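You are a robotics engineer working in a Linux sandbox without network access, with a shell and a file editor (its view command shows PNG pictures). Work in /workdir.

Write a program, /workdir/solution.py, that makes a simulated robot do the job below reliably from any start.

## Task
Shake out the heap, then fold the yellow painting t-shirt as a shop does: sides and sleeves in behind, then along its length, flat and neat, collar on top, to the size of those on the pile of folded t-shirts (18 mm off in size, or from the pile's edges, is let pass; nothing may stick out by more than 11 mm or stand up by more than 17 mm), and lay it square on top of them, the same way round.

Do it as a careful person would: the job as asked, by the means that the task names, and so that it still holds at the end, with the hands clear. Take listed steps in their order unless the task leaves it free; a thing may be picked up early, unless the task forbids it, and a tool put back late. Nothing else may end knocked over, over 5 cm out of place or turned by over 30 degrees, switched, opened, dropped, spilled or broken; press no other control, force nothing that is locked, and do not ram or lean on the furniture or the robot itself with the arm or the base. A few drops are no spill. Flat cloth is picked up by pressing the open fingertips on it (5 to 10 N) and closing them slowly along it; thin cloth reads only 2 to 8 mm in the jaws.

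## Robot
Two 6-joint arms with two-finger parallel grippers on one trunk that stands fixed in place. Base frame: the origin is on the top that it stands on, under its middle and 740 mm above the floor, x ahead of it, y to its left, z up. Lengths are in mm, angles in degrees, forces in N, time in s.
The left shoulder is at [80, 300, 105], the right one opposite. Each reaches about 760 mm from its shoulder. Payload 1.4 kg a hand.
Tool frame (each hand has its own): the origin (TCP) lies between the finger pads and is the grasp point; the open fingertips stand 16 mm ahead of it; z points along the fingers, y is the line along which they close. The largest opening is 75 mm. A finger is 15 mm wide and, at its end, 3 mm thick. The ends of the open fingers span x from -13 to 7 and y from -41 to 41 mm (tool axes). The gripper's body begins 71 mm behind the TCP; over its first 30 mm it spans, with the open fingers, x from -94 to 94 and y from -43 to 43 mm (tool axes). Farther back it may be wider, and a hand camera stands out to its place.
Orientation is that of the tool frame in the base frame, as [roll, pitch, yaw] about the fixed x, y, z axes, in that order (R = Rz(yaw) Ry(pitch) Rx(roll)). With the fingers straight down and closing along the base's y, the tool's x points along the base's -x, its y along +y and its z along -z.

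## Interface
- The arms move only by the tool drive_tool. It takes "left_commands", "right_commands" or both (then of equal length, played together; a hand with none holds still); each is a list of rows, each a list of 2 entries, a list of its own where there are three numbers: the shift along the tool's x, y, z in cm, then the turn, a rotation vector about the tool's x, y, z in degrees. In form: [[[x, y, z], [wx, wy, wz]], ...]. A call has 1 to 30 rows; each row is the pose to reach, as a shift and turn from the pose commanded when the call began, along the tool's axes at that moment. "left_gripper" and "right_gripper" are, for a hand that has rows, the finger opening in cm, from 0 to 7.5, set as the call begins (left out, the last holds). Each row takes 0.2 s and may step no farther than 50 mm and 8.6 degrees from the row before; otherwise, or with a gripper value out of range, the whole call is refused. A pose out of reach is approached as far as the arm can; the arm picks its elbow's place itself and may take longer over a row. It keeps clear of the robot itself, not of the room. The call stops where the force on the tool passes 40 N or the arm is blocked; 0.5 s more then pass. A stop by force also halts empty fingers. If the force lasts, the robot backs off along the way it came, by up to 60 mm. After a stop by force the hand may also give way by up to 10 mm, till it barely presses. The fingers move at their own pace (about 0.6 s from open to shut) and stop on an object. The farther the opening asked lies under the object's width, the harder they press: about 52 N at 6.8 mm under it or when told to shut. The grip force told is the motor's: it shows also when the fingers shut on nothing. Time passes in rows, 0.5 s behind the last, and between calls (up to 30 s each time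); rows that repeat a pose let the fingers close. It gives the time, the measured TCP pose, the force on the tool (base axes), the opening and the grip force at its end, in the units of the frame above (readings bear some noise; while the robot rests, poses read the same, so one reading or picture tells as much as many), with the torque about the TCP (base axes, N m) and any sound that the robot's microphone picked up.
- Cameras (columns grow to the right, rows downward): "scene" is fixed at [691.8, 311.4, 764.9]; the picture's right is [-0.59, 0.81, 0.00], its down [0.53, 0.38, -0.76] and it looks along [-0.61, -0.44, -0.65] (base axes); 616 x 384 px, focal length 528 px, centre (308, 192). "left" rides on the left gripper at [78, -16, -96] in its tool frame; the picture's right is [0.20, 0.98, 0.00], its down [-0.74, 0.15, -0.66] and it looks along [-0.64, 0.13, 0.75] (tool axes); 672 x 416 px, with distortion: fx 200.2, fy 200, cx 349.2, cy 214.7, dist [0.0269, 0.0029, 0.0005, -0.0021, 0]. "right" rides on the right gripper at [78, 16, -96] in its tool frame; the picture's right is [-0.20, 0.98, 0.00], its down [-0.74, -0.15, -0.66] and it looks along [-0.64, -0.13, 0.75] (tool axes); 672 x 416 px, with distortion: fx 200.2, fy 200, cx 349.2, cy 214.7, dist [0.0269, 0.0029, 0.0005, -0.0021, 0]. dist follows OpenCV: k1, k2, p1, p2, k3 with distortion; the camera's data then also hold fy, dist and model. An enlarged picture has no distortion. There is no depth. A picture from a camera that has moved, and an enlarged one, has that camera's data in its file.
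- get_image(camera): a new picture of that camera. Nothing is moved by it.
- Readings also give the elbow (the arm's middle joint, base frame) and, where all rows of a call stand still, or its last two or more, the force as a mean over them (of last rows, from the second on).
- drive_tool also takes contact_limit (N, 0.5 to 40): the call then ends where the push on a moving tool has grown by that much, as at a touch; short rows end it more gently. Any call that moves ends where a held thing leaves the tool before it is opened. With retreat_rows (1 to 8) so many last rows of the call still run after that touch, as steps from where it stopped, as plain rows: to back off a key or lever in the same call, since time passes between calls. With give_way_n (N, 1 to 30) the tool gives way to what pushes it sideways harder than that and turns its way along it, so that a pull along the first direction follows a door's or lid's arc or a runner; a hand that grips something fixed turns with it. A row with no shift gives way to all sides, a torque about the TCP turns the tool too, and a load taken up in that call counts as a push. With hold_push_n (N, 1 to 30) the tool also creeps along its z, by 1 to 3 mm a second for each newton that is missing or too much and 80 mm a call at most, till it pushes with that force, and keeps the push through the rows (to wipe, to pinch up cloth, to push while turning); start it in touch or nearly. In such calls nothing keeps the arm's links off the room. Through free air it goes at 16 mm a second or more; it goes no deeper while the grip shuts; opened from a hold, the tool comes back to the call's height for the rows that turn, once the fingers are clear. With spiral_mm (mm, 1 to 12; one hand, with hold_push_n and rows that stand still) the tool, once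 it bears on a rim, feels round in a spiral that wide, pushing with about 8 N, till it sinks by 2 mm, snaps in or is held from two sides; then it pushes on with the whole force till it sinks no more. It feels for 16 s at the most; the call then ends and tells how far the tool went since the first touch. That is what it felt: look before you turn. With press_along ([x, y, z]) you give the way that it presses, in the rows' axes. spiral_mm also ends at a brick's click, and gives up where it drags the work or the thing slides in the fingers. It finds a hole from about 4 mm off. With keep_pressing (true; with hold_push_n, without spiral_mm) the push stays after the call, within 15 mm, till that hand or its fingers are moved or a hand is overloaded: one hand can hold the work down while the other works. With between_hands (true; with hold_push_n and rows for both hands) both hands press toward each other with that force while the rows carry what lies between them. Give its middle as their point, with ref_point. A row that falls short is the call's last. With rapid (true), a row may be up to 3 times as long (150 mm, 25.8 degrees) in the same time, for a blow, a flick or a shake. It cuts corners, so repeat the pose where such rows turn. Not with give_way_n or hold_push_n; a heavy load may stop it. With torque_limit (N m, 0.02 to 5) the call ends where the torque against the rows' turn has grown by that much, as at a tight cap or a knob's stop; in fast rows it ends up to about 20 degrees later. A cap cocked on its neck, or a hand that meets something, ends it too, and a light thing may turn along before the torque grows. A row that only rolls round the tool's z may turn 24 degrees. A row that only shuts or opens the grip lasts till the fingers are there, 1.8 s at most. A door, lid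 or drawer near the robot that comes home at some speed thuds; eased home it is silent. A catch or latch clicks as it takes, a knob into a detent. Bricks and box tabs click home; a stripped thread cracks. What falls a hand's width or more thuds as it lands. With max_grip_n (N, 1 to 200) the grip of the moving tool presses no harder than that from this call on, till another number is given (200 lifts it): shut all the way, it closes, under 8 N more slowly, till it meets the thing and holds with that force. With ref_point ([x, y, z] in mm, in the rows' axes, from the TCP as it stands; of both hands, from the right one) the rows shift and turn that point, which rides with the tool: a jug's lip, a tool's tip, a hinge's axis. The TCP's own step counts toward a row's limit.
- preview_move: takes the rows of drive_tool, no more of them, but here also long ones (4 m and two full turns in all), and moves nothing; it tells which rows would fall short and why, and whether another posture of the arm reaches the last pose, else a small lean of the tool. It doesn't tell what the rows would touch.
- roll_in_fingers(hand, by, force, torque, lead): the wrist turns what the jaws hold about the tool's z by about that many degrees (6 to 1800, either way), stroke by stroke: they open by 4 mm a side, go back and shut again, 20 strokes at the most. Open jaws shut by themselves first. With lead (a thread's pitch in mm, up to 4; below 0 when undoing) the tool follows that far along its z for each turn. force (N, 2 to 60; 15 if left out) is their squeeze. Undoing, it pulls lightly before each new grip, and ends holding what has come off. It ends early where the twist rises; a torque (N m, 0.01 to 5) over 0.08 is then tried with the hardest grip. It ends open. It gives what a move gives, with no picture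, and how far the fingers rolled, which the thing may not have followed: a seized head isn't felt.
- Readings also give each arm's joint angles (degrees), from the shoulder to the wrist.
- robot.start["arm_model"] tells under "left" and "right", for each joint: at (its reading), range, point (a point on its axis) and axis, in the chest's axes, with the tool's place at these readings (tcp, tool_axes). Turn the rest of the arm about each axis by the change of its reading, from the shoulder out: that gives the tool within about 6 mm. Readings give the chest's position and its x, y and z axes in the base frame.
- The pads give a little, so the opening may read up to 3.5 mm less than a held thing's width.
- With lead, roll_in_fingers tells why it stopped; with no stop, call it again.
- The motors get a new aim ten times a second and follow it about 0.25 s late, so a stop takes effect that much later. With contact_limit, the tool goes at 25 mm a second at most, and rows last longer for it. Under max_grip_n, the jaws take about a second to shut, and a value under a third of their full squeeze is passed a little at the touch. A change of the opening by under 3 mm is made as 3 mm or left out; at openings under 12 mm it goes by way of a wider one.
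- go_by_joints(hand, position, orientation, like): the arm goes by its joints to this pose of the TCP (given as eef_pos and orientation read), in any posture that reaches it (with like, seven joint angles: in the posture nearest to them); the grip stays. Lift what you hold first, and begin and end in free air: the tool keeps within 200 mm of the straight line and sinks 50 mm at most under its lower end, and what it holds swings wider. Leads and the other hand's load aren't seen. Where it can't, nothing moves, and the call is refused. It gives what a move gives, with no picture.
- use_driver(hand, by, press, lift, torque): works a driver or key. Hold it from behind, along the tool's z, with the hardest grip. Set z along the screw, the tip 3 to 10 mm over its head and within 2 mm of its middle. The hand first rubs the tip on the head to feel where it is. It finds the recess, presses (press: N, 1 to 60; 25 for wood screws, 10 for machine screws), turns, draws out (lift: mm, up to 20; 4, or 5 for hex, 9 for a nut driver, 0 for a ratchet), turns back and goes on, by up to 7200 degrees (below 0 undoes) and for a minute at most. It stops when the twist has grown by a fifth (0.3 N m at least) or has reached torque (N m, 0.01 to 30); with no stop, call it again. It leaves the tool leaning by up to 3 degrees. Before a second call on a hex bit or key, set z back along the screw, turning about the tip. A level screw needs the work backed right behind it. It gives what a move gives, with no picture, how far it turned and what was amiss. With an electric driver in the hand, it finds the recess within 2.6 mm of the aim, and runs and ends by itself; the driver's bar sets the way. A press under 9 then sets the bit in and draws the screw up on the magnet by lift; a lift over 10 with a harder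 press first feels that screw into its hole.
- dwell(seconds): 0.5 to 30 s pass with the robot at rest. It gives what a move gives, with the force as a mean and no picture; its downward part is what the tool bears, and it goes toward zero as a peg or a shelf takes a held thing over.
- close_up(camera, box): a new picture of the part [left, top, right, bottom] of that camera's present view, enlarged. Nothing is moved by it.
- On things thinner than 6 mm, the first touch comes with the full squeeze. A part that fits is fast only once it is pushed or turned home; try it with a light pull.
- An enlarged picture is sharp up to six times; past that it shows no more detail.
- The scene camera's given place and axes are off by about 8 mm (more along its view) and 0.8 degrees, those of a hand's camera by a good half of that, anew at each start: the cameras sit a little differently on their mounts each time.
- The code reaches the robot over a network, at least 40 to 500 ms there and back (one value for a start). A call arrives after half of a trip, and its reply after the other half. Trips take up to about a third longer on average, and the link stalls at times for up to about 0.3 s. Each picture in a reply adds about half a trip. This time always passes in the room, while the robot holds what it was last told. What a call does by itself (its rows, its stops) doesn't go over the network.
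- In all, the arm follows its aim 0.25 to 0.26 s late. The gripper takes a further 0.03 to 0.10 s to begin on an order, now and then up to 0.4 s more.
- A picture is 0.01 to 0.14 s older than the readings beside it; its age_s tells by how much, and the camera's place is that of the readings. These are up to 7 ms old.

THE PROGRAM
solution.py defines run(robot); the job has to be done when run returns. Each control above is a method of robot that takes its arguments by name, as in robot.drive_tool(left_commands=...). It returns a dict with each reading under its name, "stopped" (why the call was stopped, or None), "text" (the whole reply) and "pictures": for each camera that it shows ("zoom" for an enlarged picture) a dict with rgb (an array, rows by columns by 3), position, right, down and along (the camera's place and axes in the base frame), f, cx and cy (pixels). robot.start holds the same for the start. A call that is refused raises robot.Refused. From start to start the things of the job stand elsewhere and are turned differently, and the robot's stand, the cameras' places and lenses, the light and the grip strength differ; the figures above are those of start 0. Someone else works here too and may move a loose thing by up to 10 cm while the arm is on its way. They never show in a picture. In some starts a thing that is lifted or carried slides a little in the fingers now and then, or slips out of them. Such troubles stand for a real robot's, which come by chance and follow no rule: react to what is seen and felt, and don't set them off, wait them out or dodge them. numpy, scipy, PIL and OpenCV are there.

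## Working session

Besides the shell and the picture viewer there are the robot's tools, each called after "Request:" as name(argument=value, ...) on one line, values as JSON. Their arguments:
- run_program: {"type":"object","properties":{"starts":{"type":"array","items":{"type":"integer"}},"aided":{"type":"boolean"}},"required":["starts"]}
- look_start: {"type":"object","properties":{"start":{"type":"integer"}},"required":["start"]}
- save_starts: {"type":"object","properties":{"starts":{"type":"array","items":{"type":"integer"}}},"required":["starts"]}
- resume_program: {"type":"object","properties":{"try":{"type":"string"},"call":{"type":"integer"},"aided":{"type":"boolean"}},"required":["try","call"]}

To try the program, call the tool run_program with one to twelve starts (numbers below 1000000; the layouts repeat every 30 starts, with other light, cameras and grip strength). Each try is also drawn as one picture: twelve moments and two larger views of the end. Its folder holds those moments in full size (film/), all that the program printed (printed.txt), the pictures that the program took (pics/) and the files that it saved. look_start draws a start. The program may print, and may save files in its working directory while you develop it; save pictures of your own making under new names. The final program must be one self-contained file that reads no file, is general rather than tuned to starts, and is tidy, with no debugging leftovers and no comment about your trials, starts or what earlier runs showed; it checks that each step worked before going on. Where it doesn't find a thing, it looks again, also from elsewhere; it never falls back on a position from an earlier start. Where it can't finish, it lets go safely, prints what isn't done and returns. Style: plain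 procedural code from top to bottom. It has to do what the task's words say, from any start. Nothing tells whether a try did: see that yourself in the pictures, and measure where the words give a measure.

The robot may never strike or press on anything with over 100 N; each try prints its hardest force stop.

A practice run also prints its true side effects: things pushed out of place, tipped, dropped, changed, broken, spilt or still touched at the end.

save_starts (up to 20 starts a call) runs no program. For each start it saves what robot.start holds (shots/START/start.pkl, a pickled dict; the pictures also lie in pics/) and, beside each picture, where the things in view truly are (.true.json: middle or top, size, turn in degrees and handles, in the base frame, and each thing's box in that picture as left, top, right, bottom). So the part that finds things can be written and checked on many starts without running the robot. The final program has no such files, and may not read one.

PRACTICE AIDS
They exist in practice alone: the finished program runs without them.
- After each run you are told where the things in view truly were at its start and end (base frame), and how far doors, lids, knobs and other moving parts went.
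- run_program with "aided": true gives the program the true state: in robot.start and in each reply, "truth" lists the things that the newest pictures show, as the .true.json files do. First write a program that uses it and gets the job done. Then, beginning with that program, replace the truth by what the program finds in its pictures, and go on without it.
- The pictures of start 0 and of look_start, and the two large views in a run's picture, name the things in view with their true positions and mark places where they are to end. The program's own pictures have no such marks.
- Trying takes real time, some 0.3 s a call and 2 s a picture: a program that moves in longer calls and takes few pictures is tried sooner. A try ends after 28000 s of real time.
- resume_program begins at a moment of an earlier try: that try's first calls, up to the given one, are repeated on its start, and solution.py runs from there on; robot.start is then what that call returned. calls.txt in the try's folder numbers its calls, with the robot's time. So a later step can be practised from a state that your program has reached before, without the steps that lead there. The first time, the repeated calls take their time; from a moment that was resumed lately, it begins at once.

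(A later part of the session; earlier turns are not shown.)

```bash
cd /workdir && cat mk.sh && wc -l tools/lib*.py tools/dev.py && cat tools/lib1.py tools/lib2.py
```

```text
cd /workdir; cat tools/lib1.py tools/lib2.py tools/lib3.py tools/lib4.py tools/lib5.py tools/lib6.py tools/lib7.py tools/dev.py > solution.py
  123 tools/lib0.py
  260 tools/lib1.py
  230 tools/lib2.py
  291 tools/lib3.py
   80 tools/lib4.py
  112 tools/lib5.py
  149 tools/lib6.py
  490 tools/lib7.py
  100 tools/dev.py
 1835 total
import numpy as np
import cv2
from scipy.ndimage import gaussian_filter1d, maximum_filter1d
from scipy.spatial.transform import Rotation as Rot

HANDS = ("left", "right")
JOINTS = [0, 1, 3, 4, 5, 6]
TIP = 16
PILE_TOP = 41
TIME_LIMIT = 3000
TIME_LIMIT = 560  #dev
S = {}


def time_used():
    return S["last"]["clock"] / TIME_LIMIT


def unit(v):
    return np.asarray(v, float) / max(np.linalg.norm(v), 1e-9)


def heading(v):
    return np.degrees(np.arctan2(v[1], v[0]))


def way(angle):
    return np.array([np.cos(np.radians(angle)), np.sin(np.radians(angle))])


def turn(axis, angle):
    k = np.array([[0, -axis[2], axis[1]], [axis[2], 0, -axis[0]], [-axis[1], axis[0], 0]])
    return np.eye(3) + np.sin(angle) * k + (1 - np.cos(angle)) * k @ k


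def rotvec(R):
    return Rot.from_matrix(R).as_rotvec()


def fk(h, q):
    m = S["arm"][h]
    R, t, axes, points = np.eye(3), np.zeros(3), [], []
    for k in range(6):
        axes.append(R @ m["axis"][k])
        points.append(R @ m["point"][k] + t)
        Q = turn(m["axis"][k], np.radians(q[k] - m["at"][k]))
        t = t + R @ (m["point"][k] - Q @ m["point"][k])
        R = R @ Q
    return R @ m["tcp"] + t, R @ m["tool"], np.array(axes), np.array(points)


def link_angles(m, p, R):
    """Closed-form angles of the six links for tool poses (any leading shape), and how far the arm is stretched."""
    wrist = p + R @ m["wrist"] - m["point"][0] * [1, 1, 0]
    az = np.arctan2(wrist[..., 1], wrist[..., 0])
    out = np.stack([np.cos(az), np.sin(az), 0 * az], -1)
    side = np.cross([0, 0, 1], out)
    hinge = np.cross(R[..., 2], side)
    hinge = hinge / np.maximum(np.linalg.norm(hinge, axis=-1, keepdims=True), 1e-9)
    link = np.cross(side, hinge)
    fore, upper, short = m["lengths"]
    r = np.sum((wrist - short * link) * out, -1) - m["shoulder"]
    z = (wrist - short * link)[..., 2] - m["point"][1][2]
    d = np.hypot(r, z)
    a2 = np.arctan2(r, z) - np.arccos(np.clip((upper ** 2 + d * d - fore ** 2) / (2 * upper * d), -1, 1))
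    a3 = np.arccos(np.clip((d * d - upper ** 2 - fore ** 2) / (2 * upper * fore), -1, 1))
    a4 = np.pi / 2 - np.arctan2(link[..., 2], np.sum(link * out, -1)) - a2 - a3
    a5 = np.arcsin(np.sum(R[..., 2] * side, -1))
    a6 = np.arctan2(np.sum(hinge * R[..., 1], -1), -np.sum(hinge * R[..., 0], -1))
    return np.degrees(np.stack([az, a2, a3, a4, a5, a6], -1)), d / (upper + fore)


def ik(h, p, R):
    """Joint angles for tool poses, and their least margin to the joints' limits in degrees."""
    m = S["arm"][h]
    angles, stretch = link_angles(m, p, R)
    q = m["at"] + m["sign"] * ((angles - m["angles"] + 180) % 360 - 180)
    margin = np.minimum(q - m["range"][:, 0], m["range"][:, 1] - q).min(-1)
    return q, np.minimum(margin, (0.999 - stretch) * 400)


def base_az(h, p):
    return heading(p[:2] - S["arm"][h]["point"][0][:2])


def base_distance(h, p):
    return np.linalg.norm(p[:2] - S["arm"][h]["point"][0][:2])


def ori(yaw, tilt=0, roll=0):
    """Fingers down, leaning by tilt toward yaw; with no roll the jaws close across that direction."""
    return Rot.from_euler("ZYZ", [yaw, 180 - tilt, roll], degrees=True).as_matrix()


def within_reach(h, p, R, margin=5):
    """The orientation nearest to R, leaned outward from the shoulder, that the arm can take at p."""
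    az = np.radians(base_az(h, p))
    leans = Rot.from_rotvec(np.radians(np.arange(0, 131))[:, None] * [np.sin(az), -np.cos(az), 0]).as_matrix() @ R
    margins = ik(h, p, leans)[1]
    return leans[np.argmax(margins >= min(margin, margins.max()))]


def pose(h):
    r = S["last"]
    return np.array(r[h + "_eef_pos"], float), Rot.from_euler("xyz", r[h + "_orientation"], degrees=True).as_matrix()


def joints(h):
    return np.array(S["last"][h + "_joint angles"], float)[JOINTS]


def drive(paths, grip=None, **options):
    """Plays the lists of poses, hand -> poses; tells whether they ran to their end."""
    tag = options.pop("tag", "")  #dev
    n = max(len(v) for v in paths.values())
    paths = {h: list(v) + [v[-1]] * (n - len(v)) for h, v in paths.items()}
    for first in range(0, n, 30):
        args = {}
        for h, poses in paths.items():
            p0, R0 = S["cmd"][h]
            args[h + "_commands"] = [[(R0.T @ (p - p0) / 10).tolist(), np.degrees(rotvec(R0.T @ R)).tolist()] for p, R in poses[first:first + 30]]
            if grip is not None:
                args[h + "_gripper"] = grip / 10
        S["last"] = S["robot"].drive_tool(**args, **options)
        for h, poses in paths.items():
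            S["cmd"][h] = poses[first:first + 30][-1]
        show(tag)  #dev
        cut_short = S["last"]["stopped"] or "out of reach" in S["last"]["text"]
        if cut_short:
            settle(paths)
            return False
    return True


def settle(hands):
    for h in hands:
        S["cmd"][h] = pose(h)


def follow(curves, step=40, swing=7.5, hold=0, samples=40, **options):
    """Moves the hands together along curves s -> pose, in the fewest rows that keep to step and swing."""
    grid = np.linspace(0, 1, samples + 1)
    dense = {h: [c(s) for s in grid] for h, c in curves.items()}
    cost = np.full(samples, 1e-6)
    for poses in dense.values():
        p, R = np.array([a[0] for a in poses]), Rot.from_matrix([a[1] for a in poses])
        cost = np.maximum.reduce([cost, np.linalg.norm(np.diff(p, axis=0), axis=1) / step, np.degrees((R[:-1].inv() * R[1:]).magnitude()) / swing])
    total = np.r_[0, np.cumsum(cost)]
    n = int(np.ceil(total[-1]))
    at = np.interp(np.minimum(np.arange(1, n + 1 + hold), n) * total[-1] / n, total, np.arange(samples + 1))
    first = np.minimum(at.astype(int), samples - 1)
    return drive({h: [between(d[i], d[i + 1], a - i) for i, a in zip(first, at)] for h, d in dense.items()}, **options)


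def between(a, b, s):
    return a[0] + s * (b[0] - a[0]), a[1] @ Rot.from_rotvec(s * rotvec(a[1].T @ b[1])).as_matrix()


def aim(h, p, R):
    """The pose to command so that the fingertips are truly at p, turned as near to R as the arm allows."""
    p = np.asarray(p, float)
    error = tool_error(h, ik(h, p - TIP * R[:, 2], within_reach(h, p - TIP * R[:, 2], R))[0])
    p = p - TIP * (error @ within_reach(h, p - TIP * R[:, 2], error.T @ R))[:, 2]
    return p, within_reach(h, p, error.T @ R)


def fingertips(h):
    p, R = pose(h)
    return p + TIP * (tool_error(h, joints(h)) @ R)[:, 2]


def hull_spheres(h, q):
    p, R, _, points = fk(h, q)
    hand = np.array([[0, 0, 0, 22], [0, 0, -45, 35], [50, 0, -90, 46], [0, 0, -95, 46], [-50, 0, -90, 46], [-44, 0, -150, 48], [85, 0, -100, 35]], float)
    links = [np.r_[a + s * (b - a), 48] for a, b in ((points[1], points[2]), (points[2], points[3])) for s in (0.25, 0.5, 0.75, 1)]
    return np.vstack([np.c_[p + hand[:, :3] @ R.T, hand[:, 3]], links, np.r_[p + R @ S["arm"][h]["wrist"], 50]])


def clearance(q):
    a, b = (hull_spheres(h, q[h]) for h in HANDS)
    return (np.linalg.norm(a[:, None, :3] - b[:, :3], axis=2) - a[:, None, 3] - b[:, 3]).min()


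def move(*stations, **options):
    """Straight pieces through stations, each a dict hand -> (place of the fingertips, orientation)."""
    def curve(h):
        poses = [S["cmd"][h]] + [aim(h, *station[h]) for station in stations]

        def at(s):
            i = min(int(s * len(stations)), len(stations) - 1)
            p, R = between(poses[i], poses[i + 1], s * len(stations) - i)
            return p, within_reach(h, p, R, 3) if s > 0 else R
        return at
    return follow({h: curve(h) for h in stations[0]}, samples=8 * len(stations), **options)


def step_through(*stations, **options):
    """Like move, but with a row of its own for each station, so that close stations are taken slowly."""
    paths = {h: [S["cmd"][h]] for h in stations[0]}
    for station in stations:
        goals = {h: aim(h, *goal) for h, goal in station.items()}
        n = int(1 + max(max(np.linalg.norm(p - paths[h][-1][0]) / 48, np.linalg.norm(rotvec(R.T @ paths[h][-1][1])) / 0.145)
                        for h, (p, R) in goals.items()))
        for h, goal in goals.items():
            paths[h] += [between(paths[h][-1], goal, (k + 1) / n) for k in range(n)]
    return drive({h: path[1:] for h, path in paths.items()}, **options)


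def joint_line(h, q1):
    start, q0 = S["cmd"][h], joints(h)
    p0, R0 = fk(h, q0)[:2]
    dp, w = start[0] - p0, rotvec(R0.T @ start[1])

    def curve(s):
        p, R = fk(h, q0 + s * (np.asarray(q1) - q0))[:2]
        return p + (1 - s) * dp, R @ Rot.from_rotvec((1 - s) * w).as_matrix()
    return curve


def resync(hands):
    """In free air a hand rests near its command; a wide gap means that the command was lost track of."""
    settle([h for h in hands if np.linalg.norm(S["cmd"][h][0] - pose(h)[0]) > 7 or np.linalg.norm(rotvec(S["cmd"][h][1].T @ pose(h)[1])) > 0.035])


def make_up_for_drift(hands):
    """The soft joints leave a hand some millimetres beside its command; the commands that follow allow for that."""
    for h in hands:
        S["cmd"][h] = (S["cmd"][h][0] + [0.7, 0.7, 0] * (pose(h)[0] - S["cmd"][h][0]), S["cmd"][h][1])


def swing_to(goals, step=70, swing=16, **options):
    resync(goals)
    curves = {h: joint_line(h, ik(h, *aim(h, *g))[0] if len(g) == 2 else g) for h, g in goals.items()}
    return follow(curves, step=step, swing=swing, rapid=True, **options)


def still(hands, n=1, **options):
    return drive({h: [S["cmd"][h]] * n for h in hands}, **options)


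def begin(robot):
    S.update(robot=robot, last=robot.start, arm={}, held={}, misses=0, polished=0, disagreement=([], []))
    dev_begin(robot)  #dev
    chest = np.array([0, 0, round(robot.start["chest position"][2])])
    for h in HANDS:
        m = robot.start["arm_model"][h]
        axis = np.array(m["axis"], float)[JOINTS]
        S["arm"][h] = dict(at=np.array(m["at"], float)[JOINTS], range=np.array(m["range"], float)[JOINTS],
                           axis=axis / np.linalg.norm(axis, axis=1)[:, None], point=np.array(m["point"], float)[JOINTS] + chest,
                           tcp=np.array(m["tcp"], float) + chest, tool=Rot.from_matrix(np.array(m["tool_axes"]).T).as_matrix())
        m = S["arm"][h]
        point, axis = m["point"], m["axis"]
        wrist = point[5] + axis[5] * ((point[4] - point[5]) @ axis[5])
        m["wrist"] = m["tool"].T @ (wrist - m["tcp"])
        m["shoulder"] = np.linalg.norm((point[1] - point[0])[:2])
        m["lengths"] = np.linalg.norm([point[3] - point[2], point[2] - point[1], wrist - point[3]], axis=1)
        m["angles"] = link_angles(m, m["tcp"], m["tool"])[0]
        m["sign"] = np.sign([axis[0][2], 1, 1, 1, axis[4] @ np.cross(m["tool"][:, 2], axis[1]), axis[5] @ m["tool"][:, 2]])
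    S["cmd"] = {h: pose(h) for h in HANDS}
    S["offsets"] = {h: np.zeros(6) for h in HANDS}


# ---------------------------------------------------------------- cameras

FINGERS = {"left": [(283, 172), (295, 172), (298, 300), (300, 325), (385, 325), (394, 190), (414, 190), (520, 340), (520, 416), (135, 416), (135, 300)],
           "right": [(280, 196), (298, 196), (312, 315), (395, 315), (392, 176), (408, 176), (528, 290), (528, 416), (174, 416), (174, 345)]}
OVERVIEW = {"left": np.array([-1., -8, 66, 81, 47, 99]), "right": np.array([0., -5, 67, 83, 51, 95])}
CLOSE = {"left": np.array([6., -7, 82, 82, 60, 98]), "right": np.array([-12., -12, 88, 82, 54, 89])}
LEFTWARD = dict(OVERVIEW, left=np.array([-76., -11, 87, 82, 65, 104]))
SPREAD = np.radians([1.0, 3, 3, 3.5, 0.4, 0.4])
X0, Y0, CELL, SHAPE = 680, 660, 2.0, (370, 570)


def pixel_rays(pic, uv):
    K = np.array([[pic["f"], 0, pic["cx"]], [0, pic.get("fy", pic["f"]), pic["cy"]], [0, 0, 1]])
    xy = cv2.undistortPoints(np.asarray(uv, float).reshape(-1, 1, 2) + 0.5, K, np.asarray(pic.get("dist", np.zeros(5)), float)).reshape(-1, 2)
    d = np.c_[xy, np.ones(len(xy))] @ pic["axes"].T
    return d / np.linalg.norm(d, axis=1)[:, None]


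def project(pic, points):
    d = (points - pic["position"]) @ pic["axes"]
    z = np.maximum(d[..., 2], 1e-3)
    x, y = np.clip(d[..., 0] / z, -9, 9), np.clip(d[..., 1] / z, -9, 9)
    k = pic.get("dist", np.zeros(5))
    r2 = x * x + y * y
    g = 1 + k[0] * r2 + k[1] * r2 * r2
    u = pic["cx"] - 0.5 + pic["f"] * (x * g + 2 * k[2] * x * y + k[3] * (r2 + 2 * x * x))
    v = pic["cy"] - 0.5 + pic.get("fy", pic["f"]) * (y * g + k[2] * (r2 + 2 * y * y) + 2 * k[3] * x * y)
    return u.astype(np.float32), v.astype(np.float32)


def finger_mask(h):
    return cv2.dilate(cv2.fillPoly(np.zeros((416, 672), np.uint8), [np.array(FINGERS[h])], 1), disc(4)) > 0


def edge_planes(pic):
    grey = cv2.cvtColor(pic["rgb"], cv2.COLOR_RGB2GRAY)
    found = cv2.createLineSegmentDetector(cv2.LSD_REFINE_STD, 0.8, 0.8, 1.2).detect((255 * (grey / 255) ** 0.6).astype(np.uint8))[0]
    ends = np.zeros((0, 4)) if found is None else found.reshape(-1, 4)
    rgb = pic["rgb"].astype(float)
    skip = cv2.dilate((pic["blocked"] | is_yellow(rgb) | is_red(rgb)).astype(np.uint8), np.ones((9, 9), np.uint8))
    u, v = np.clip((ends[:, :2] + ends[:, 2:]) / 2, 0, [grey.shape[1] - 1, grey.shape[0] - 1]).astype(int).T
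    ends = ends[(np.linalg.norm(ends[:, :2] - ends[:, 2:], axis=1) > 18) & (skip[v, u] == 0)]
    if not len(ends):
        return np.zeros((0, 3)), np.zeros(0)
    normals = np.cross(pixel_rays(pic, ends[:, :2]), pixel_rays(pic, ends[:, 2:]))
    size = np.linalg.norm(normals, axis=1)
    return normals / size[:, None], size


def error_axes(h, q):
    p, R, axes, points = fk(h, q)
    sag = axes[1] * np.radians(0.003) * (np.linalg.norm((p - points[0])[:2]) - 400)
    return np.c_[axes[0], axes[1], axes[4], R[:, 2], R[:, 0], R[:, 1]], sag


def square_up(views, x, spread, rounds=12):
    for k in range(rounds):
        H, g, score = np.diag(spread ** -2.0), -x / spread ** 2, 0
        for normals, size, basis, fixed in views:
            m = normals @ Rot.from_rotvec(basis @ x + fixed).as_matrix().T
            nearest = np.abs(m).argmin(1)
            r = m[np.arange(len(m)), nearest]
            sigma = (0.002 + 0.0012 / size) * (1 + 3 * 0.6 ** k)
            w = 1 / sigma ** 2 / (1 + (r / sigma / 2) ** 2) ** 2
            J = np.cross(m, np.eye(3)[nearest]) @ basis
            H, g = H + J.T @ (J * w[:, None]), g - J.T @ (w * r)
            score += np.sum(np.minimum(size, 0.5) * np.exp(-(r / 0.012) ** 2))
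        x = x + np.linalg.solve(H, g)
    return x, score - 0.03 * np.sum((x / spread) ** 2)


def calibrate(h):
    views = S["edges"][h]
    grid = np.radians(np.arange(-9, 9.1, 1.0))
    tries = np.zeros((len(grid) ** 3, 6))
    tries[:, 1:4] = np.stack(np.meshgrid(grid, grid, grid), -1).reshape(-1, 3)
    score = 0
    for normals, size, basis, fixed in views:
        R = Rot.from_rotvec(tries @ basis.T + fixed).as_matrix()
        r = np.abs(R @ normals.T).min(1)
        score = score + np.exp(-(r / 0.018) ** 2) @ np.minimum(size, 0.5)
    S["offsets"][h] = max((square_up(views, tries[i], SPREAD) for i in np.argsort(-score)[:8]), key=lambda t: t[1])[0]


def tool_error(h, q):
    basis, sag = error_axes(h, q)
    return Rot.from_rotvec(basis[:, :4] @ S["offsets"][h][:4] + sag).as_matrix()


def prepare(cam, pic):
    pic = dict(pic, cam=cam, position=np.array(pic["position"], float))
    pic["axes"] = Rot.from_matrix(np.array([pic["right"], pic["down"], pic["along"]]).T).as_matrix()
    pic["blocked"] = finger_mask(cam) if cam in HANDS and "dist" in pic else np.zeros(pic["rgb"].shape[:2], bool)
    return pic


def note_edges(h, pic=None):
    pic = prepare(h, pic or S["robot"].get_image(camera=h)["pictures"][h])
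    S["edges"][h].append(edge_planes(pic) + error_axes(h, joints(h)))
    return pic


def correct(h, pic, refine=True):
    basis, sag = error_axes(h, joints(h))
    w = basis @ S["offsets"][h] + sag
    if refine:
        w = w + square_up([edge_planes(pic) + (np.eye(3), w)], np.zeros(3), np.radians([0.3] * 3), 6)[0]
    R, tcp = Rot.from_rotvec(w).as_matrix(), pose(h)[0]
    return dict(pic, axes=R @ pic["axes"], position=tcp + R @ (pic["position"] - tcp))


def photo(h):
    r = S["robot"].get_image(camera=h)
    if r.get("truth"): S["last"]["truth"] = r["truth"]  #dev
    return correct(h, prepare(h, r["pictures"][h]))


def is_yellow(rgb):
    r, g, b = np.moveaxis(rgb + 3.0, -1, 0)
    return (b < 0.52 * g) & (g > 0.6 * r) & (g < 0.98 * r) & (g > 25)


def is_red(rgb):
    r, g, b = np.moveaxis(rgb + 3.0, -1, 0)
    return (g < 0.58 * r) & (b < 0.58 * r) & (b > 0.55 * g) & (r > 60)


def cells(z=0):
    x, y = np.meshgrid(X0 - CELL * np.arange(SHAPE[0]), Y0 - CELL * np.arange(SHAPE[1]), indexing="ij")
    return np.stack([x, y, np.full(SHAPE, float(z))], -1)


def to_cell(p):
    p = np.asarray(p, float)
    return np.stack([(Y0 - p[..., 1]) / CELL, (X0 - p[..., 0]) / CELL], -1)


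def from_cell(c):
    c = np.asarray(c, float)
    return np.stack([X0 - CELL * c[..., 1], Y0 - CELL * c[..., 0]], -1)


def plan_view(pic, z=3):
    u, v = project(pic, cells(z))
    free = (~pic["blocked"]).astype(np.uint8)
    free[:4], free[-2:], free[:, :2], free[:, -2:] = 0, 0, 0, 0
    return cv2.remap(pic["rgb"], u, v, cv2.INTER_LINEAR), cv2.remap(free, u, v, cv2.INTER_NEAREST) > 0


def merge(pics, z=3):
    """Plan picture and the shirt's outline: what every camera that sees a spot takes for the shirt."""
    yes, no, colour, weight = np.zeros(SHAPE, bool), np.zeros(SHAPE, bool), 0, 0
    for pic in pics:
        rgb, free = plan_view(pic, z)
        own = fill(is_yellow(rgb.astype(float)) & free)
        yes, no = yes | own, no | (free & ~own)
        colour, weight = colour + rgb * free[..., None].astype(float), weight + free[..., None]
    mask = cv2.morphologyEx((yes & ~no).astype(np.uint8), cv2.MORPH_CLOSE, disc(4))
    return (colour / np.maximum(weight, 1)).astype(np.uint8), fill(mask)


def disc(r):
    return cv2.getStructuringElement(cv2.MORPH_ELLIPSE, (2 * r + 1, 2 * r + 1))


def fill(mask):
    """The largest blob, with its holes filled."""
    outlines = cv2.findContours(mask.astype(np.uint8), cv2.RETR_EXTERNAL, cv2.CHAIN_APPROX_NONE)[0]
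    return cv2.drawContours(np.zeros(mask.shape, np.uint8), sorted(outlines, key=cv2.contourArea)[-1:], -1, 1, -1) > 0


def outline(mask):
    return from_cell(max(cv2.findContours(mask.astype(np.uint8), cv2.RETR_EXTERNAL, cv2.CHAIN_APPROX_NONE)[0], key=len)[:, 0])


def compare_cameras(pics, z):
    """Notes by how much the two hand cameras disagree, along x and along y, about the edges of a spread-out shirt."""
    views = [plan_view(pic, z) for pic in pics]
    left, right = (fill(is_yellow(rgb.astype(float)) & free) for rgb, free in views)
    if area(left & right) < 85000:
        return
    in_both = cv2.erode(np.uint8(views[0][1] & views[1][1]), disc(10)) > 0
    gap = CELL * (cv2.distanceTransform(np.uint8(~right), cv2.DIST_L2, 5) - cv2.distanceTransform(np.uint8(right), cv2.DIST_L2, 5))
    edge = even(outline(left), 3)
    at = tuple(np.int32(np.round(to_cell(edge))).T[::-1])
    facing = np.array([way(heading(step) - 90) for step in np.roll(edge, -3, 0) - np.roll(edge, 3, 0)])
    for k in (0, 1):
        low, high = (gap[at][in_both[at] & (edge[:, 0] < 545) & (s * facing[:, k] > 0.93)] for s in (-1, 1))
        if min(len(low), len(high)) > 20:
            S["disagreement"][k].append((np.median(low) - np.median(high)) / 2)


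def look(poses=OVERVIEW, z=3):
    """Takes both hands up and clear, and gives the plan picture at height z with the shirt's outline."""
    for attempt in range(4):
        arrived = swing_to(poses, grip=75, hold=1, tag="look")
        if arrived and all(np.abs(joints(h) - poses[h]).max() < 4 for h in HANDS):
            break
        if not arrived:
            for h in HANDS:
                p, R = fk(h, [0, 10, 65, 70, 90, 0])[:2]
                angles = Rot.from_matrix(R).as_euler("xyz", degrees=True)
                S["last"] = S["robot"].go_by_joints(hand=h, position=p.tolist(), orientation=angles.tolist())
                show("home")  #dev
            settle(HANDS)
    pics = [photo(h) for h in HANDS]
    if poses is OVERVIEW:
        compare_cameras(pics, max(z, 7))
    shift = np.array([np.median(values[-5:] or [0]) / 2 for values in S["disagreement"]] + [0])
    pics = [dict(pic, position=pic["position"] + s * shift) for pic, s in zip(pics, (1, -1))]
    log("REG", 2 * shift[:2].round(1), [np.round(v[-3:]).tolist() for v in S["disagreement"]])  #dev
    dev_look(pics, z)  #dev
    return merge(pics, z)


def set_up_cameras():
    S["edges"] = {h: [] for h in HANDS}
    for h in HANDS:
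        note_edges(h, S["robot"].start["pictures"][h])
    pic, (p, R) = prepare("left", S["robot"].start["pictures"]["left"]), pose("left")
    S["mount"] = dict(pic, position=R.T @ (pic["position"] - p), axes=R.T @ pic["axes"])
    for q in [{h: np.array([0., 0, 65, 70, 90, roll]) for h in HANDS} for roll in (-80, 0)] + [OVERVIEW]:
        swing_to(q, hold=1, tag="calib")
        for h in HANDS:
            note_edges(h)
    for h in HANDS:
        calibrate(h)
        log("offsets", h, np.degrees(S["offsets"][h]).round(1))  #dev
```

```bash
cd /workdir && cat tools/lib3.py tools/lib4.py
```

```text
# ---------------------------------------------------------------- handling the cloth

def camera_clear(h, p, yaw):
    """The turn nearest to yaw at which the hand's camera stays off the arm's own shoulder."""
    az, r = base_az(h, p), base_distance(h, p)
    least = np.degrees(np.arccos(np.clip((r * r + 78 ** 2 - 106 ** 2) / (2 * 78 * r), -1, 1)))
    return az + np.copysign(np.clip(abs(yaw - az), least, 104), yaw - az)


def hand_yaw(h, p, jaw, later=0):
    """Of the two turns of the hand that close the jaws along jaw, the one that leaves the wrist most room."""
    az = base_az(h, p) - later / 2
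    return az + (jaw - 90 - az + 90) % 180 - 90


def upright(h, p, yaw):
    return ori(camera_clear(h, p, yaw))


def jaws_along(h, p, jaw):
    return upright(h, p, hand_yaw(h, p, jaw))


def leaning(yaw, lean):
    """The hand turned by yaw, its fingers pointing down and, by as many degrees as lean is long, along lean."""
    return Rot.from_rotvec([lean[1], -lean[0], 0], degrees=True).as_matrix() @ ori(yaw)


def easy_lean(h, p, yaw, lean):
    """As much of the lean as the arm can give at p without strain."""
    for share in (1, 0.8, 0.6, 0.4, 0.2):
        R = leaning(yaw, share * lean)
        q, margin = ik(h, p - TIP * R[:, 2], within_reach(h, p - TIP * R[:, 2], R))
        if margin > 4 and q[1] > -55 and abs(q[0]) < 95 and q[2] < 160:
            return R
    return ori(yaw)


def holds(h):
    return 0.9 < S["last"][h + "_opening"] < 30


def support(p):
    """The height of what lies under that place: the pile or the table."""
    return PILE_TOP * np.all(np.abs(in_frame(p, S["pile"])) < S["pile"][2] + 15)


def press_on(targets, z, width):
    """Comes down from above and presses the open fingertips on the cloth; targets are hand -> (place, orientation)."""
    def at(height):
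        return {h: (np.r_[p, support(p) + z + height], R) for h, (p, R) in targets.items()}
    if not swing_to(at(75), grip=width, hold=1, tag="over"):
        return False
    make_up_for_drift(targets)
    step_through(at(32), at(12), at(5), at(-1), tag="press")
    return True


def pinch(targets, z=0, width=36):
    """Pinches the cloth and tells which hands hold it."""
    if not press_on(targets, z, width):
        return []
    still(targets, 1, grip=0, max_grip_n=45, tag="shut")
    return [h for h in targets if holds(h)]


def true_turn(h):
    return tool_error(h, joints(h)) @ S["cmd"][h][1]


def lift_off(hands):
    move({h: (fingertips(h) + [0, 0, 70], true_turn(h)) for h in hands}, step=45, tag="off")


def let_go(hands, width=36):
    still(hands, 1, grip=width, tag="open")
    lift_off(hands)


def stand_aside(h):
    q = np.array([-25., 0, 65, 70, 90, 0])
    if np.abs(joints(h) - q).max() > 5:
        swing_to({h: q}, grip=75, tag="aside")


def other(h):
    return HANDS[h == "left"]


def slide(h, p, shift):
    """Presses one hand on the cloth and slides it along."""
    R = jaws_along(h, p + shift, 0)
    if press_on({h: (p, R)}, 3, 24):
        z = support(p) + 2
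        move({h: (np.r_[p + shift, z], R)}, step=20, hold=1, tag="slide")
        step_through({h: (np.r_[p + shift, z + 15], R)}, {h: (np.r_[p + shift, z + 78], R)}, tag="off")


def shake(hands, stroke):
    def curve(h, p0, R0):
        def at(s):
            p = p0 + np.array(stroke) * np.sin(2 * np.pi * s) ** 2
            return p, within_reach(h, p, R0, 3)
        return at
    follow({h: curve(h, *S["cmd"][h]) for h in hands}, step=np.linalg.norm(stroke) / 1.95, swing=22, rapid=True, tag="shake")


def lag():
    """How far the taut cloth keeps the hands from going apart as told."""
    return sum(s * (S["cmd"][h][0] - pose(h)[0])[1] for h, s in zip(HANDS, (1, -1)))


def swivel_of(grips):
    return (90 - heading(grips["left"][0] - grips["right"][0]) + 180) % 360 - 180


def spread_out(grips, hem_chance, by="corners"):
    """Lifts the shirt by two places, draws it taut, shakes it and drags it out on the table; tells how it was laid.

    Held by the hem it is laid "in", toward the robot, else "out", away from it. Held by its top it is laid
    gently, so that the hem doesn't roll under."""
    swivel, turns, near = swivel_of(grips), hand_turns(grips), nearer_hand(grips)
    if abs(swivel) > 60:
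        swing_to({near: (np.r_[grips[near][0], 75], turns[near])}, grip=36, tag="first")
    got = pinch({h: (grips[h][0], turns[h]) for h in HANDS})
    half, y, lay = np.linalg.norm(grips["left"][0] - grips["right"][0]) / 2 - 10, -25, "out"
    yaws = {h: np.clip(heading([turns[h][1, 1], -turns[h][0, 1]]) + swivel, *limits) for h, limits in zip(HANDS, ((-90, 45), (-45, 90)))}

    def nearest(z):
        return max(115, 60 + np.sqrt(max((140 + z / 6) ** 2 - (300 - abs(y) - half) ** 2, 0)))

    def pair(x, z):
        places = {h: np.array([max(x, nearest(z)), y + s * half, z]) for h, s in zip(HANDS, (1, -1))}
        return {h: (p, upright(h, p, yaws[h])) for h, p in places.items()}

    def swivelling(share):
        middle = (1 - share) * (grips["left"][0] + grips["right"][0]) / 2 + share * np.array([340, y])
        return {h: (np.r_[middle + s * half * way(90 - (1 - share) * swivel), 60 + 140 * share], between((0, turns[h]), pair(340, 200)[h], share)[1])
                for h, s in zip(HANDS, (1, -1))}

    def both():
        return all(holds(h) for h in HANDS)
    if got:
        move({h: (np.r_[grips[h][0], 60], true_turn(h)) for h in HANDS}, step=45, tag="lift")
    if not both() and hem_chance > 0.3 and S["misses"] < 2:
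        S["misses"] += 1
        if got:
            move({h: (np.r_[grips[h][0], 12], true_turn(h)) for h in HANDS}, step=45, tag="back")
        let_go(HANDS)
        return "missed"
    S["misses"] = 0
    if both():
        move(swivelling(0.3), swivelling(0.65), pair(340, 200), pair(380, 380), step=48, swing=8.2, tag="up")
    while both() and lag() < 12 and half < 250:
        half = min(half + (20 if hem_chance > 0.3 and half < 180 else 28), 265)
        move(pair(380, 380), hold=1, tag="stretch")
    if both():
        half -= max(lag() - 8, 0) / 2
        lay = "in" if half < 200 and hem_chance > (0.15 if 145 < half < 182 else 0.5) else "out"
        if lay == "in":
            y = np.clip(S["pile_edge"] - 270, -70, -15)
        else:
            y = max(min(0, min(S["pile_edge"] - 45, 105 if by == "side" else 999) - half), half - 360)
        log("half", round(half), lay, round(y))  #dev
        move(pair(380, 505 if lay == "in" or half < 140 else 440), step=48, swing=8.2, tag="high")
        shake(HANDS, (-110, 0, -20))
    if lay == "in":
        x = nearest(8)
        path = [(570, 490), (570, 330), (440, 150), (x + 130, 85), (x + 35, 50)]
        ending = [(x + 52, 10), (x + 52, 8), (x + 25, 8), (x, 8)]
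    else:
        drop = np.interp(half, [120, 160], [500, 375])
        x = max(nearest(drop), 220)
        gently = [(x, max(drop, 430))] + [(x + s * (500 - x), t * drop) for s, t in ((0, 1), (0.45, 0.72), (0.8, 0.36))]
        path = (gently if by == "top" else [(220, 420), (220, 330), (350, 150)]) + [(485, 22)]
        ending = [(502, 8)]
    if both():
        move(*[pair(*station) for station in path], step=48, swing=8.2, tag="lay")
    if both():
        half -= max(lag() - 6, 0) / 2
        step_through(*[pair(*station) for station in ending], tag="down")
    got = [h for h in HANDS if holds(h)]
    if len(got) == 1:
        hang_out(got[0])
        return "one"
    S["held"] = {h: fingertips(h)[:2] for h in got}
    let_go(HANDS)
    return lay if got else "dropped"


def hang_out(h):
    """Lifts the shirt by one place, shakes it and drags it out across the table."""
    side = 1 if h == "left" else -1
    stand_aside(other(h))

    def at(y, z, yaw):
        return {h: (np.array([320, y, z]), ori(-side * yaw))}
    move(at(-60, 300, 50), at(-60 - 130 * side, 510, 50), step=48, swing=8.2, tag="up")
    shake([h], (0, 110 * side, -20))
    end = min(-60 + 220 * side, S["pile_edge"] - 70)
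    move(at(-60 - 150 * side, 400, 50), at(-60 + 10 * side, 150, 40), at(end, 10, 20), step=48, swing=8.2, tag="lay")
    S["held"] = {h: np.array([320, end])}
    let_go([h])


def grip_at(mask, p, inset, across=True):
    """Where and how to pinch the shirt at the part of its outline nearest to p: (place, direction of the jaws)."""
    points, edge = mask_points(mask), outline(mask)
    p = edge[np.argmin(np.linalg.norm(edge - p, axis=1))]
    near = points[np.linalg.norm(points - p, axis=1) < 50]
    d = unit(near.mean(0) - p)
    narrow = len(near) * CELL ** 2 < 1500
    return p + (inset + 5 * narrow) * d, heading(d) + 90 * (narrow or not across)


def can_pinch(h, p, R):
    """The joint angles for a pinch at p, or None where the hand can't pinch there."""
    tcp, R = aim(h, np.r_[p, 0], R)
    q, margin = ik(h, tcp, R)
    return q if margin >= 3 and R[2, 2] < -0.81 and 100 < p[0] < 535 and base_distance(h, p) > 128 else None


def nearer_hand(grips):
    return min(HANDS, key=lambda h: base_distance(h, grips[h][0]))


def hand_turns(grips):
    """How to turn the hands so that both reach their grips and keep clear of each other; None where they can't.

    Where the grips lie one behind the other, the nearer hand goes first; it leans back if the other needs the room."""
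    swivel, near = swivel_of(grips), nearer_hand(grips)
    far, p = other(near), grips[near][0]
    turns = {h: upright(h, place, hand_yaw(h, place, jaw, swivel)) for h, (place, jaw) in grips.items()}
    away = way(base_az(near, p)) + unit(grips[far][0] - p)
    yaw = hand_yaw(near, p, heading(away) + 90, swivel)
    tilt = 30 * unit(away) @ way(yaw)
    leaned = [ori(camera_clear(near, p - 1.7 * tilt * way(yaw), yaw), tilt)] if abs(swivel) > 40 else []
    shares = [(0.6, 0), (1, 0), (1, 0.5), (1, 0.75), (1, 0.9), (1, 1)] if abs(swivel) > 60 else [(s, s) for s in (0.5, 0.75, 0.9, 1)]
    for R in [turns[near]] + leaned:
        turns[near] = R
        q = {h: can_pinch(h, grips[h][0], turns[h]) for h in HANDS}
        if abs(swivel) < 115 and all(v is not None for v in q.values()) and all(
                clearance({h: OVERVIEW[h] + s * (q[h] - OVERVIEW[h]) for h, s in zip((near, far), pair)}) > 62 for pair in shares[::-1]):
            return turns
    return None


def two_grips(mask, left, right, shift=0):
    """Grips near two places of the outline that the hands can take together once the shirt has been shifted."""
    for inset in (20 + 7 * S["misses"], 37):
        for across in ((True, True), (True, False), (False, True), (False, False)):
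            grips = {}
            for h, corner, a in zip(HANDS, (left, right), across):
                p, jaw = grip_at(mask, corner, inset, a)
                grips[h] = (p + shift, jaw if base_distance(h, p + shift) < 510 else base_az(h, p + shift) + 90)
            if hand_turns(grips):
                return grips
    return None


def seen_from_edge(mask, left, right):
    """The frame of the line between two corners, its second axis pointing into the shirt, and the outline in that frame."""
    middle, across = (left + right) / 2, unit(left - right)
    inward = way(heading(across) + 90)
    inward *= np.sign((mask_points(mask).mean(0) - middle) @ inward)
    return (middle, across, inward), in_frame(even(outline(mask), 2), (middle, np.array([across, inward])))


def like_hem(mask, a, b):
    """Tells whether the outline between two corners is straight, square at its ends and as wide as the hem."""
    u, v = seen_from_edge(mask, a, b)[1]
    edge = np.array([v[np.abs(u - at) < 4].min(initial=999) for at in np.linspace(-140, 140, 9)])
    sides = np.array([[side_at(u, v, s, at, 4) for s in (1, -1)] for at in (30, 50, 70)])
    return max(np.ptp(edge), abs(edge.mean()), np.ptp(sides, axis=0).max()) < 16.5 and np.all(np.abs(sides.sum(1) - 335) < 31)


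def hem_grips(mask, left, right):
    """Shallow grips across a straight edge between two corners, so that no flap is left to roll under."""
    (middle, across, inward), (u, v) = seen_from_edge(mask, left, right)
    sides = [(s * u > 110) & (s * u < 215) & (v > 15) & (v < 45) for s in (1, -1)]
    if not all(side.any() for side in sides):
        return None
    at = np.linspace(np.median(u[sides[0]]) - 20, np.median(u[sides[1]]) + 20, 9)
    edge = np.array([v[np.abs(u - a) < 4].min(initial=999) for a in at])
    if np.ptp(edge) > 28 or abs(edge.mean()) > 30 or not 255 < np.ptp(at) < 335:
        return None
    bite = 9 + 7 * S["misses"]
    grips = {h: (middle + at[k] * across + (edge[k] + bite) * inward, heading(inward)) for h, k in zip(HANDS, (0, -1))}
    return grips if hand_turns(grips) and all(base_distance(h, p) < 540 for h, (p, jaw) in grips.items()) else None


# ---------------------------------------------------------------- reading the shirt's outline

def even(edge, step=4.0):
    """The outline in even steps, anticlockwise as seen from above."""
    if np.sum(edge[:, 0] * np.roll(edge[:, 1], -1) - edge[:, 1] * np.roll(edge[:, 0], -1)) < 0:
        edge = edge[::-1]
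    edge = gaussian_filter1d(edge, 1.5, axis=0, mode="wrap")
    loop = np.vstack([edge, edge[:1]])
    s = np.r_[0, np.cumsum(np.linalg.norm(np.diff(loop, axis=0), axis=1))]
    at = np.arange(0, s[-1] - step / 2, step)
    return np.c_[np.interp(at, s, loop[:, 0]), np.interp(at, s, loop[:, 1])]


def corner_indices(edge, span=9, least=32):
    before, after = edge - np.roll(edge, span, 0), np.roll(edge, -span, 0) - edge
    bend = (heading(after.T) - heading(before.T) + 180) % 360 - 180
    return np.flatnonzero((bend > least) & (bend >= maximum_filter1d(bend, 13, mode="wrap")))


def mask_points(mask):
    return from_cell(np.argwhere(mask)[:, ::-1])


def area(mask):
    return mask.sum() * CELL ** 2


def in_frame(points, frame):
    """Places as (across, along) from a frame's origin; a frame begins with its origin and its two axes."""
    return np.moveaxis((points[..., :2] - frame[0]) @ frame[1].T, -1, 0)


def axes_along(angle):
    return np.array([way(angle + 90), way(angle)])


def paint_area(rgb, mask):
    """How much of the blue and green paint on the shirt's front is in view, in square millimetres."""
    inner = cv2.erode(mask.astype(np.uint8), disc(8)) > 0
    r, g, b = np.moveaxis(rgb + 3.0, -1, 0)
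    return np.sum(inner & (g / r > np.median((g / r)[mask]) + 0.16)) * CELL ** 2


def shirt_frame(mask, a, b):
    """The middle of the hem, the axes across and along the body, and the body's half width."""
    edge, origin = even(outline(mask)), (a + b) / 2
    axes = np.array([way(heading(a - b)), way(heading(b - a) + 90)])
    for _ in range(3):
        u, v = axes @ (edge - origin).T
        sides = [(s * u > 60) & (v > 45) & (v < 230) for s in (1, -1)]
        if min(side.sum() for side in sides) < 15:
            return None
        lines = np.array([np.polyfit(v[side], u[side], 1) for side in sides])
        slope, offset = lines.mean(0)
        origin = origin + offset * axes[0] + np.median(v[(np.abs(u - offset) < 80) & (v < 120)]) * axes[1]
        axes = axes_along(heading(axes[1] + slope * axes[0]))
    return origin, axes, np.polyval(lines[0] - lines[1], 140) / 2


def fit_box(mask):
    """The middle of a roughly square-cornered outline, its axes across and along, and its half sizes."""
    edge = even(outline(mask), 2)
    centre, _, angle = cv2.minAreaRect(edge.astype(np.float32))
    centre, angle = np.array(centre), (angle + 45) % 90 - 45
    for _ in range(3):
        axes = axes_along(angle)
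        u, v = in_frame(edge, (centre, axes))
        between_ends = np.abs(v) < 0.35 * np.ptp(v)
        (slope, left), (other_slope, right) = (np.polyfit(v[k], u[k], 1) for k in (between_ends & (s * u > 0.25 * np.ptp(u)) for s in (1, -1)))
        near, far = np.percentile(v[np.abs(u) < 0.35 * np.ptp(u)], [10, 85])
        centre = centre + np.array([left + right, near + far]) / 2 @ axes
        angle += np.degrees(slope + other_slope) / 2
    return centre, axes_along(angle), np.array([left - right, far - near]) / 2 + CELL / 2


def side_at(u, v, side, at, reach=6):
    """How far out the outline lies on one side (1 left, -1 right) about that place along the shirt."""
    return (side * u[np.abs(v - at) < reach]).max(initial=0)
```

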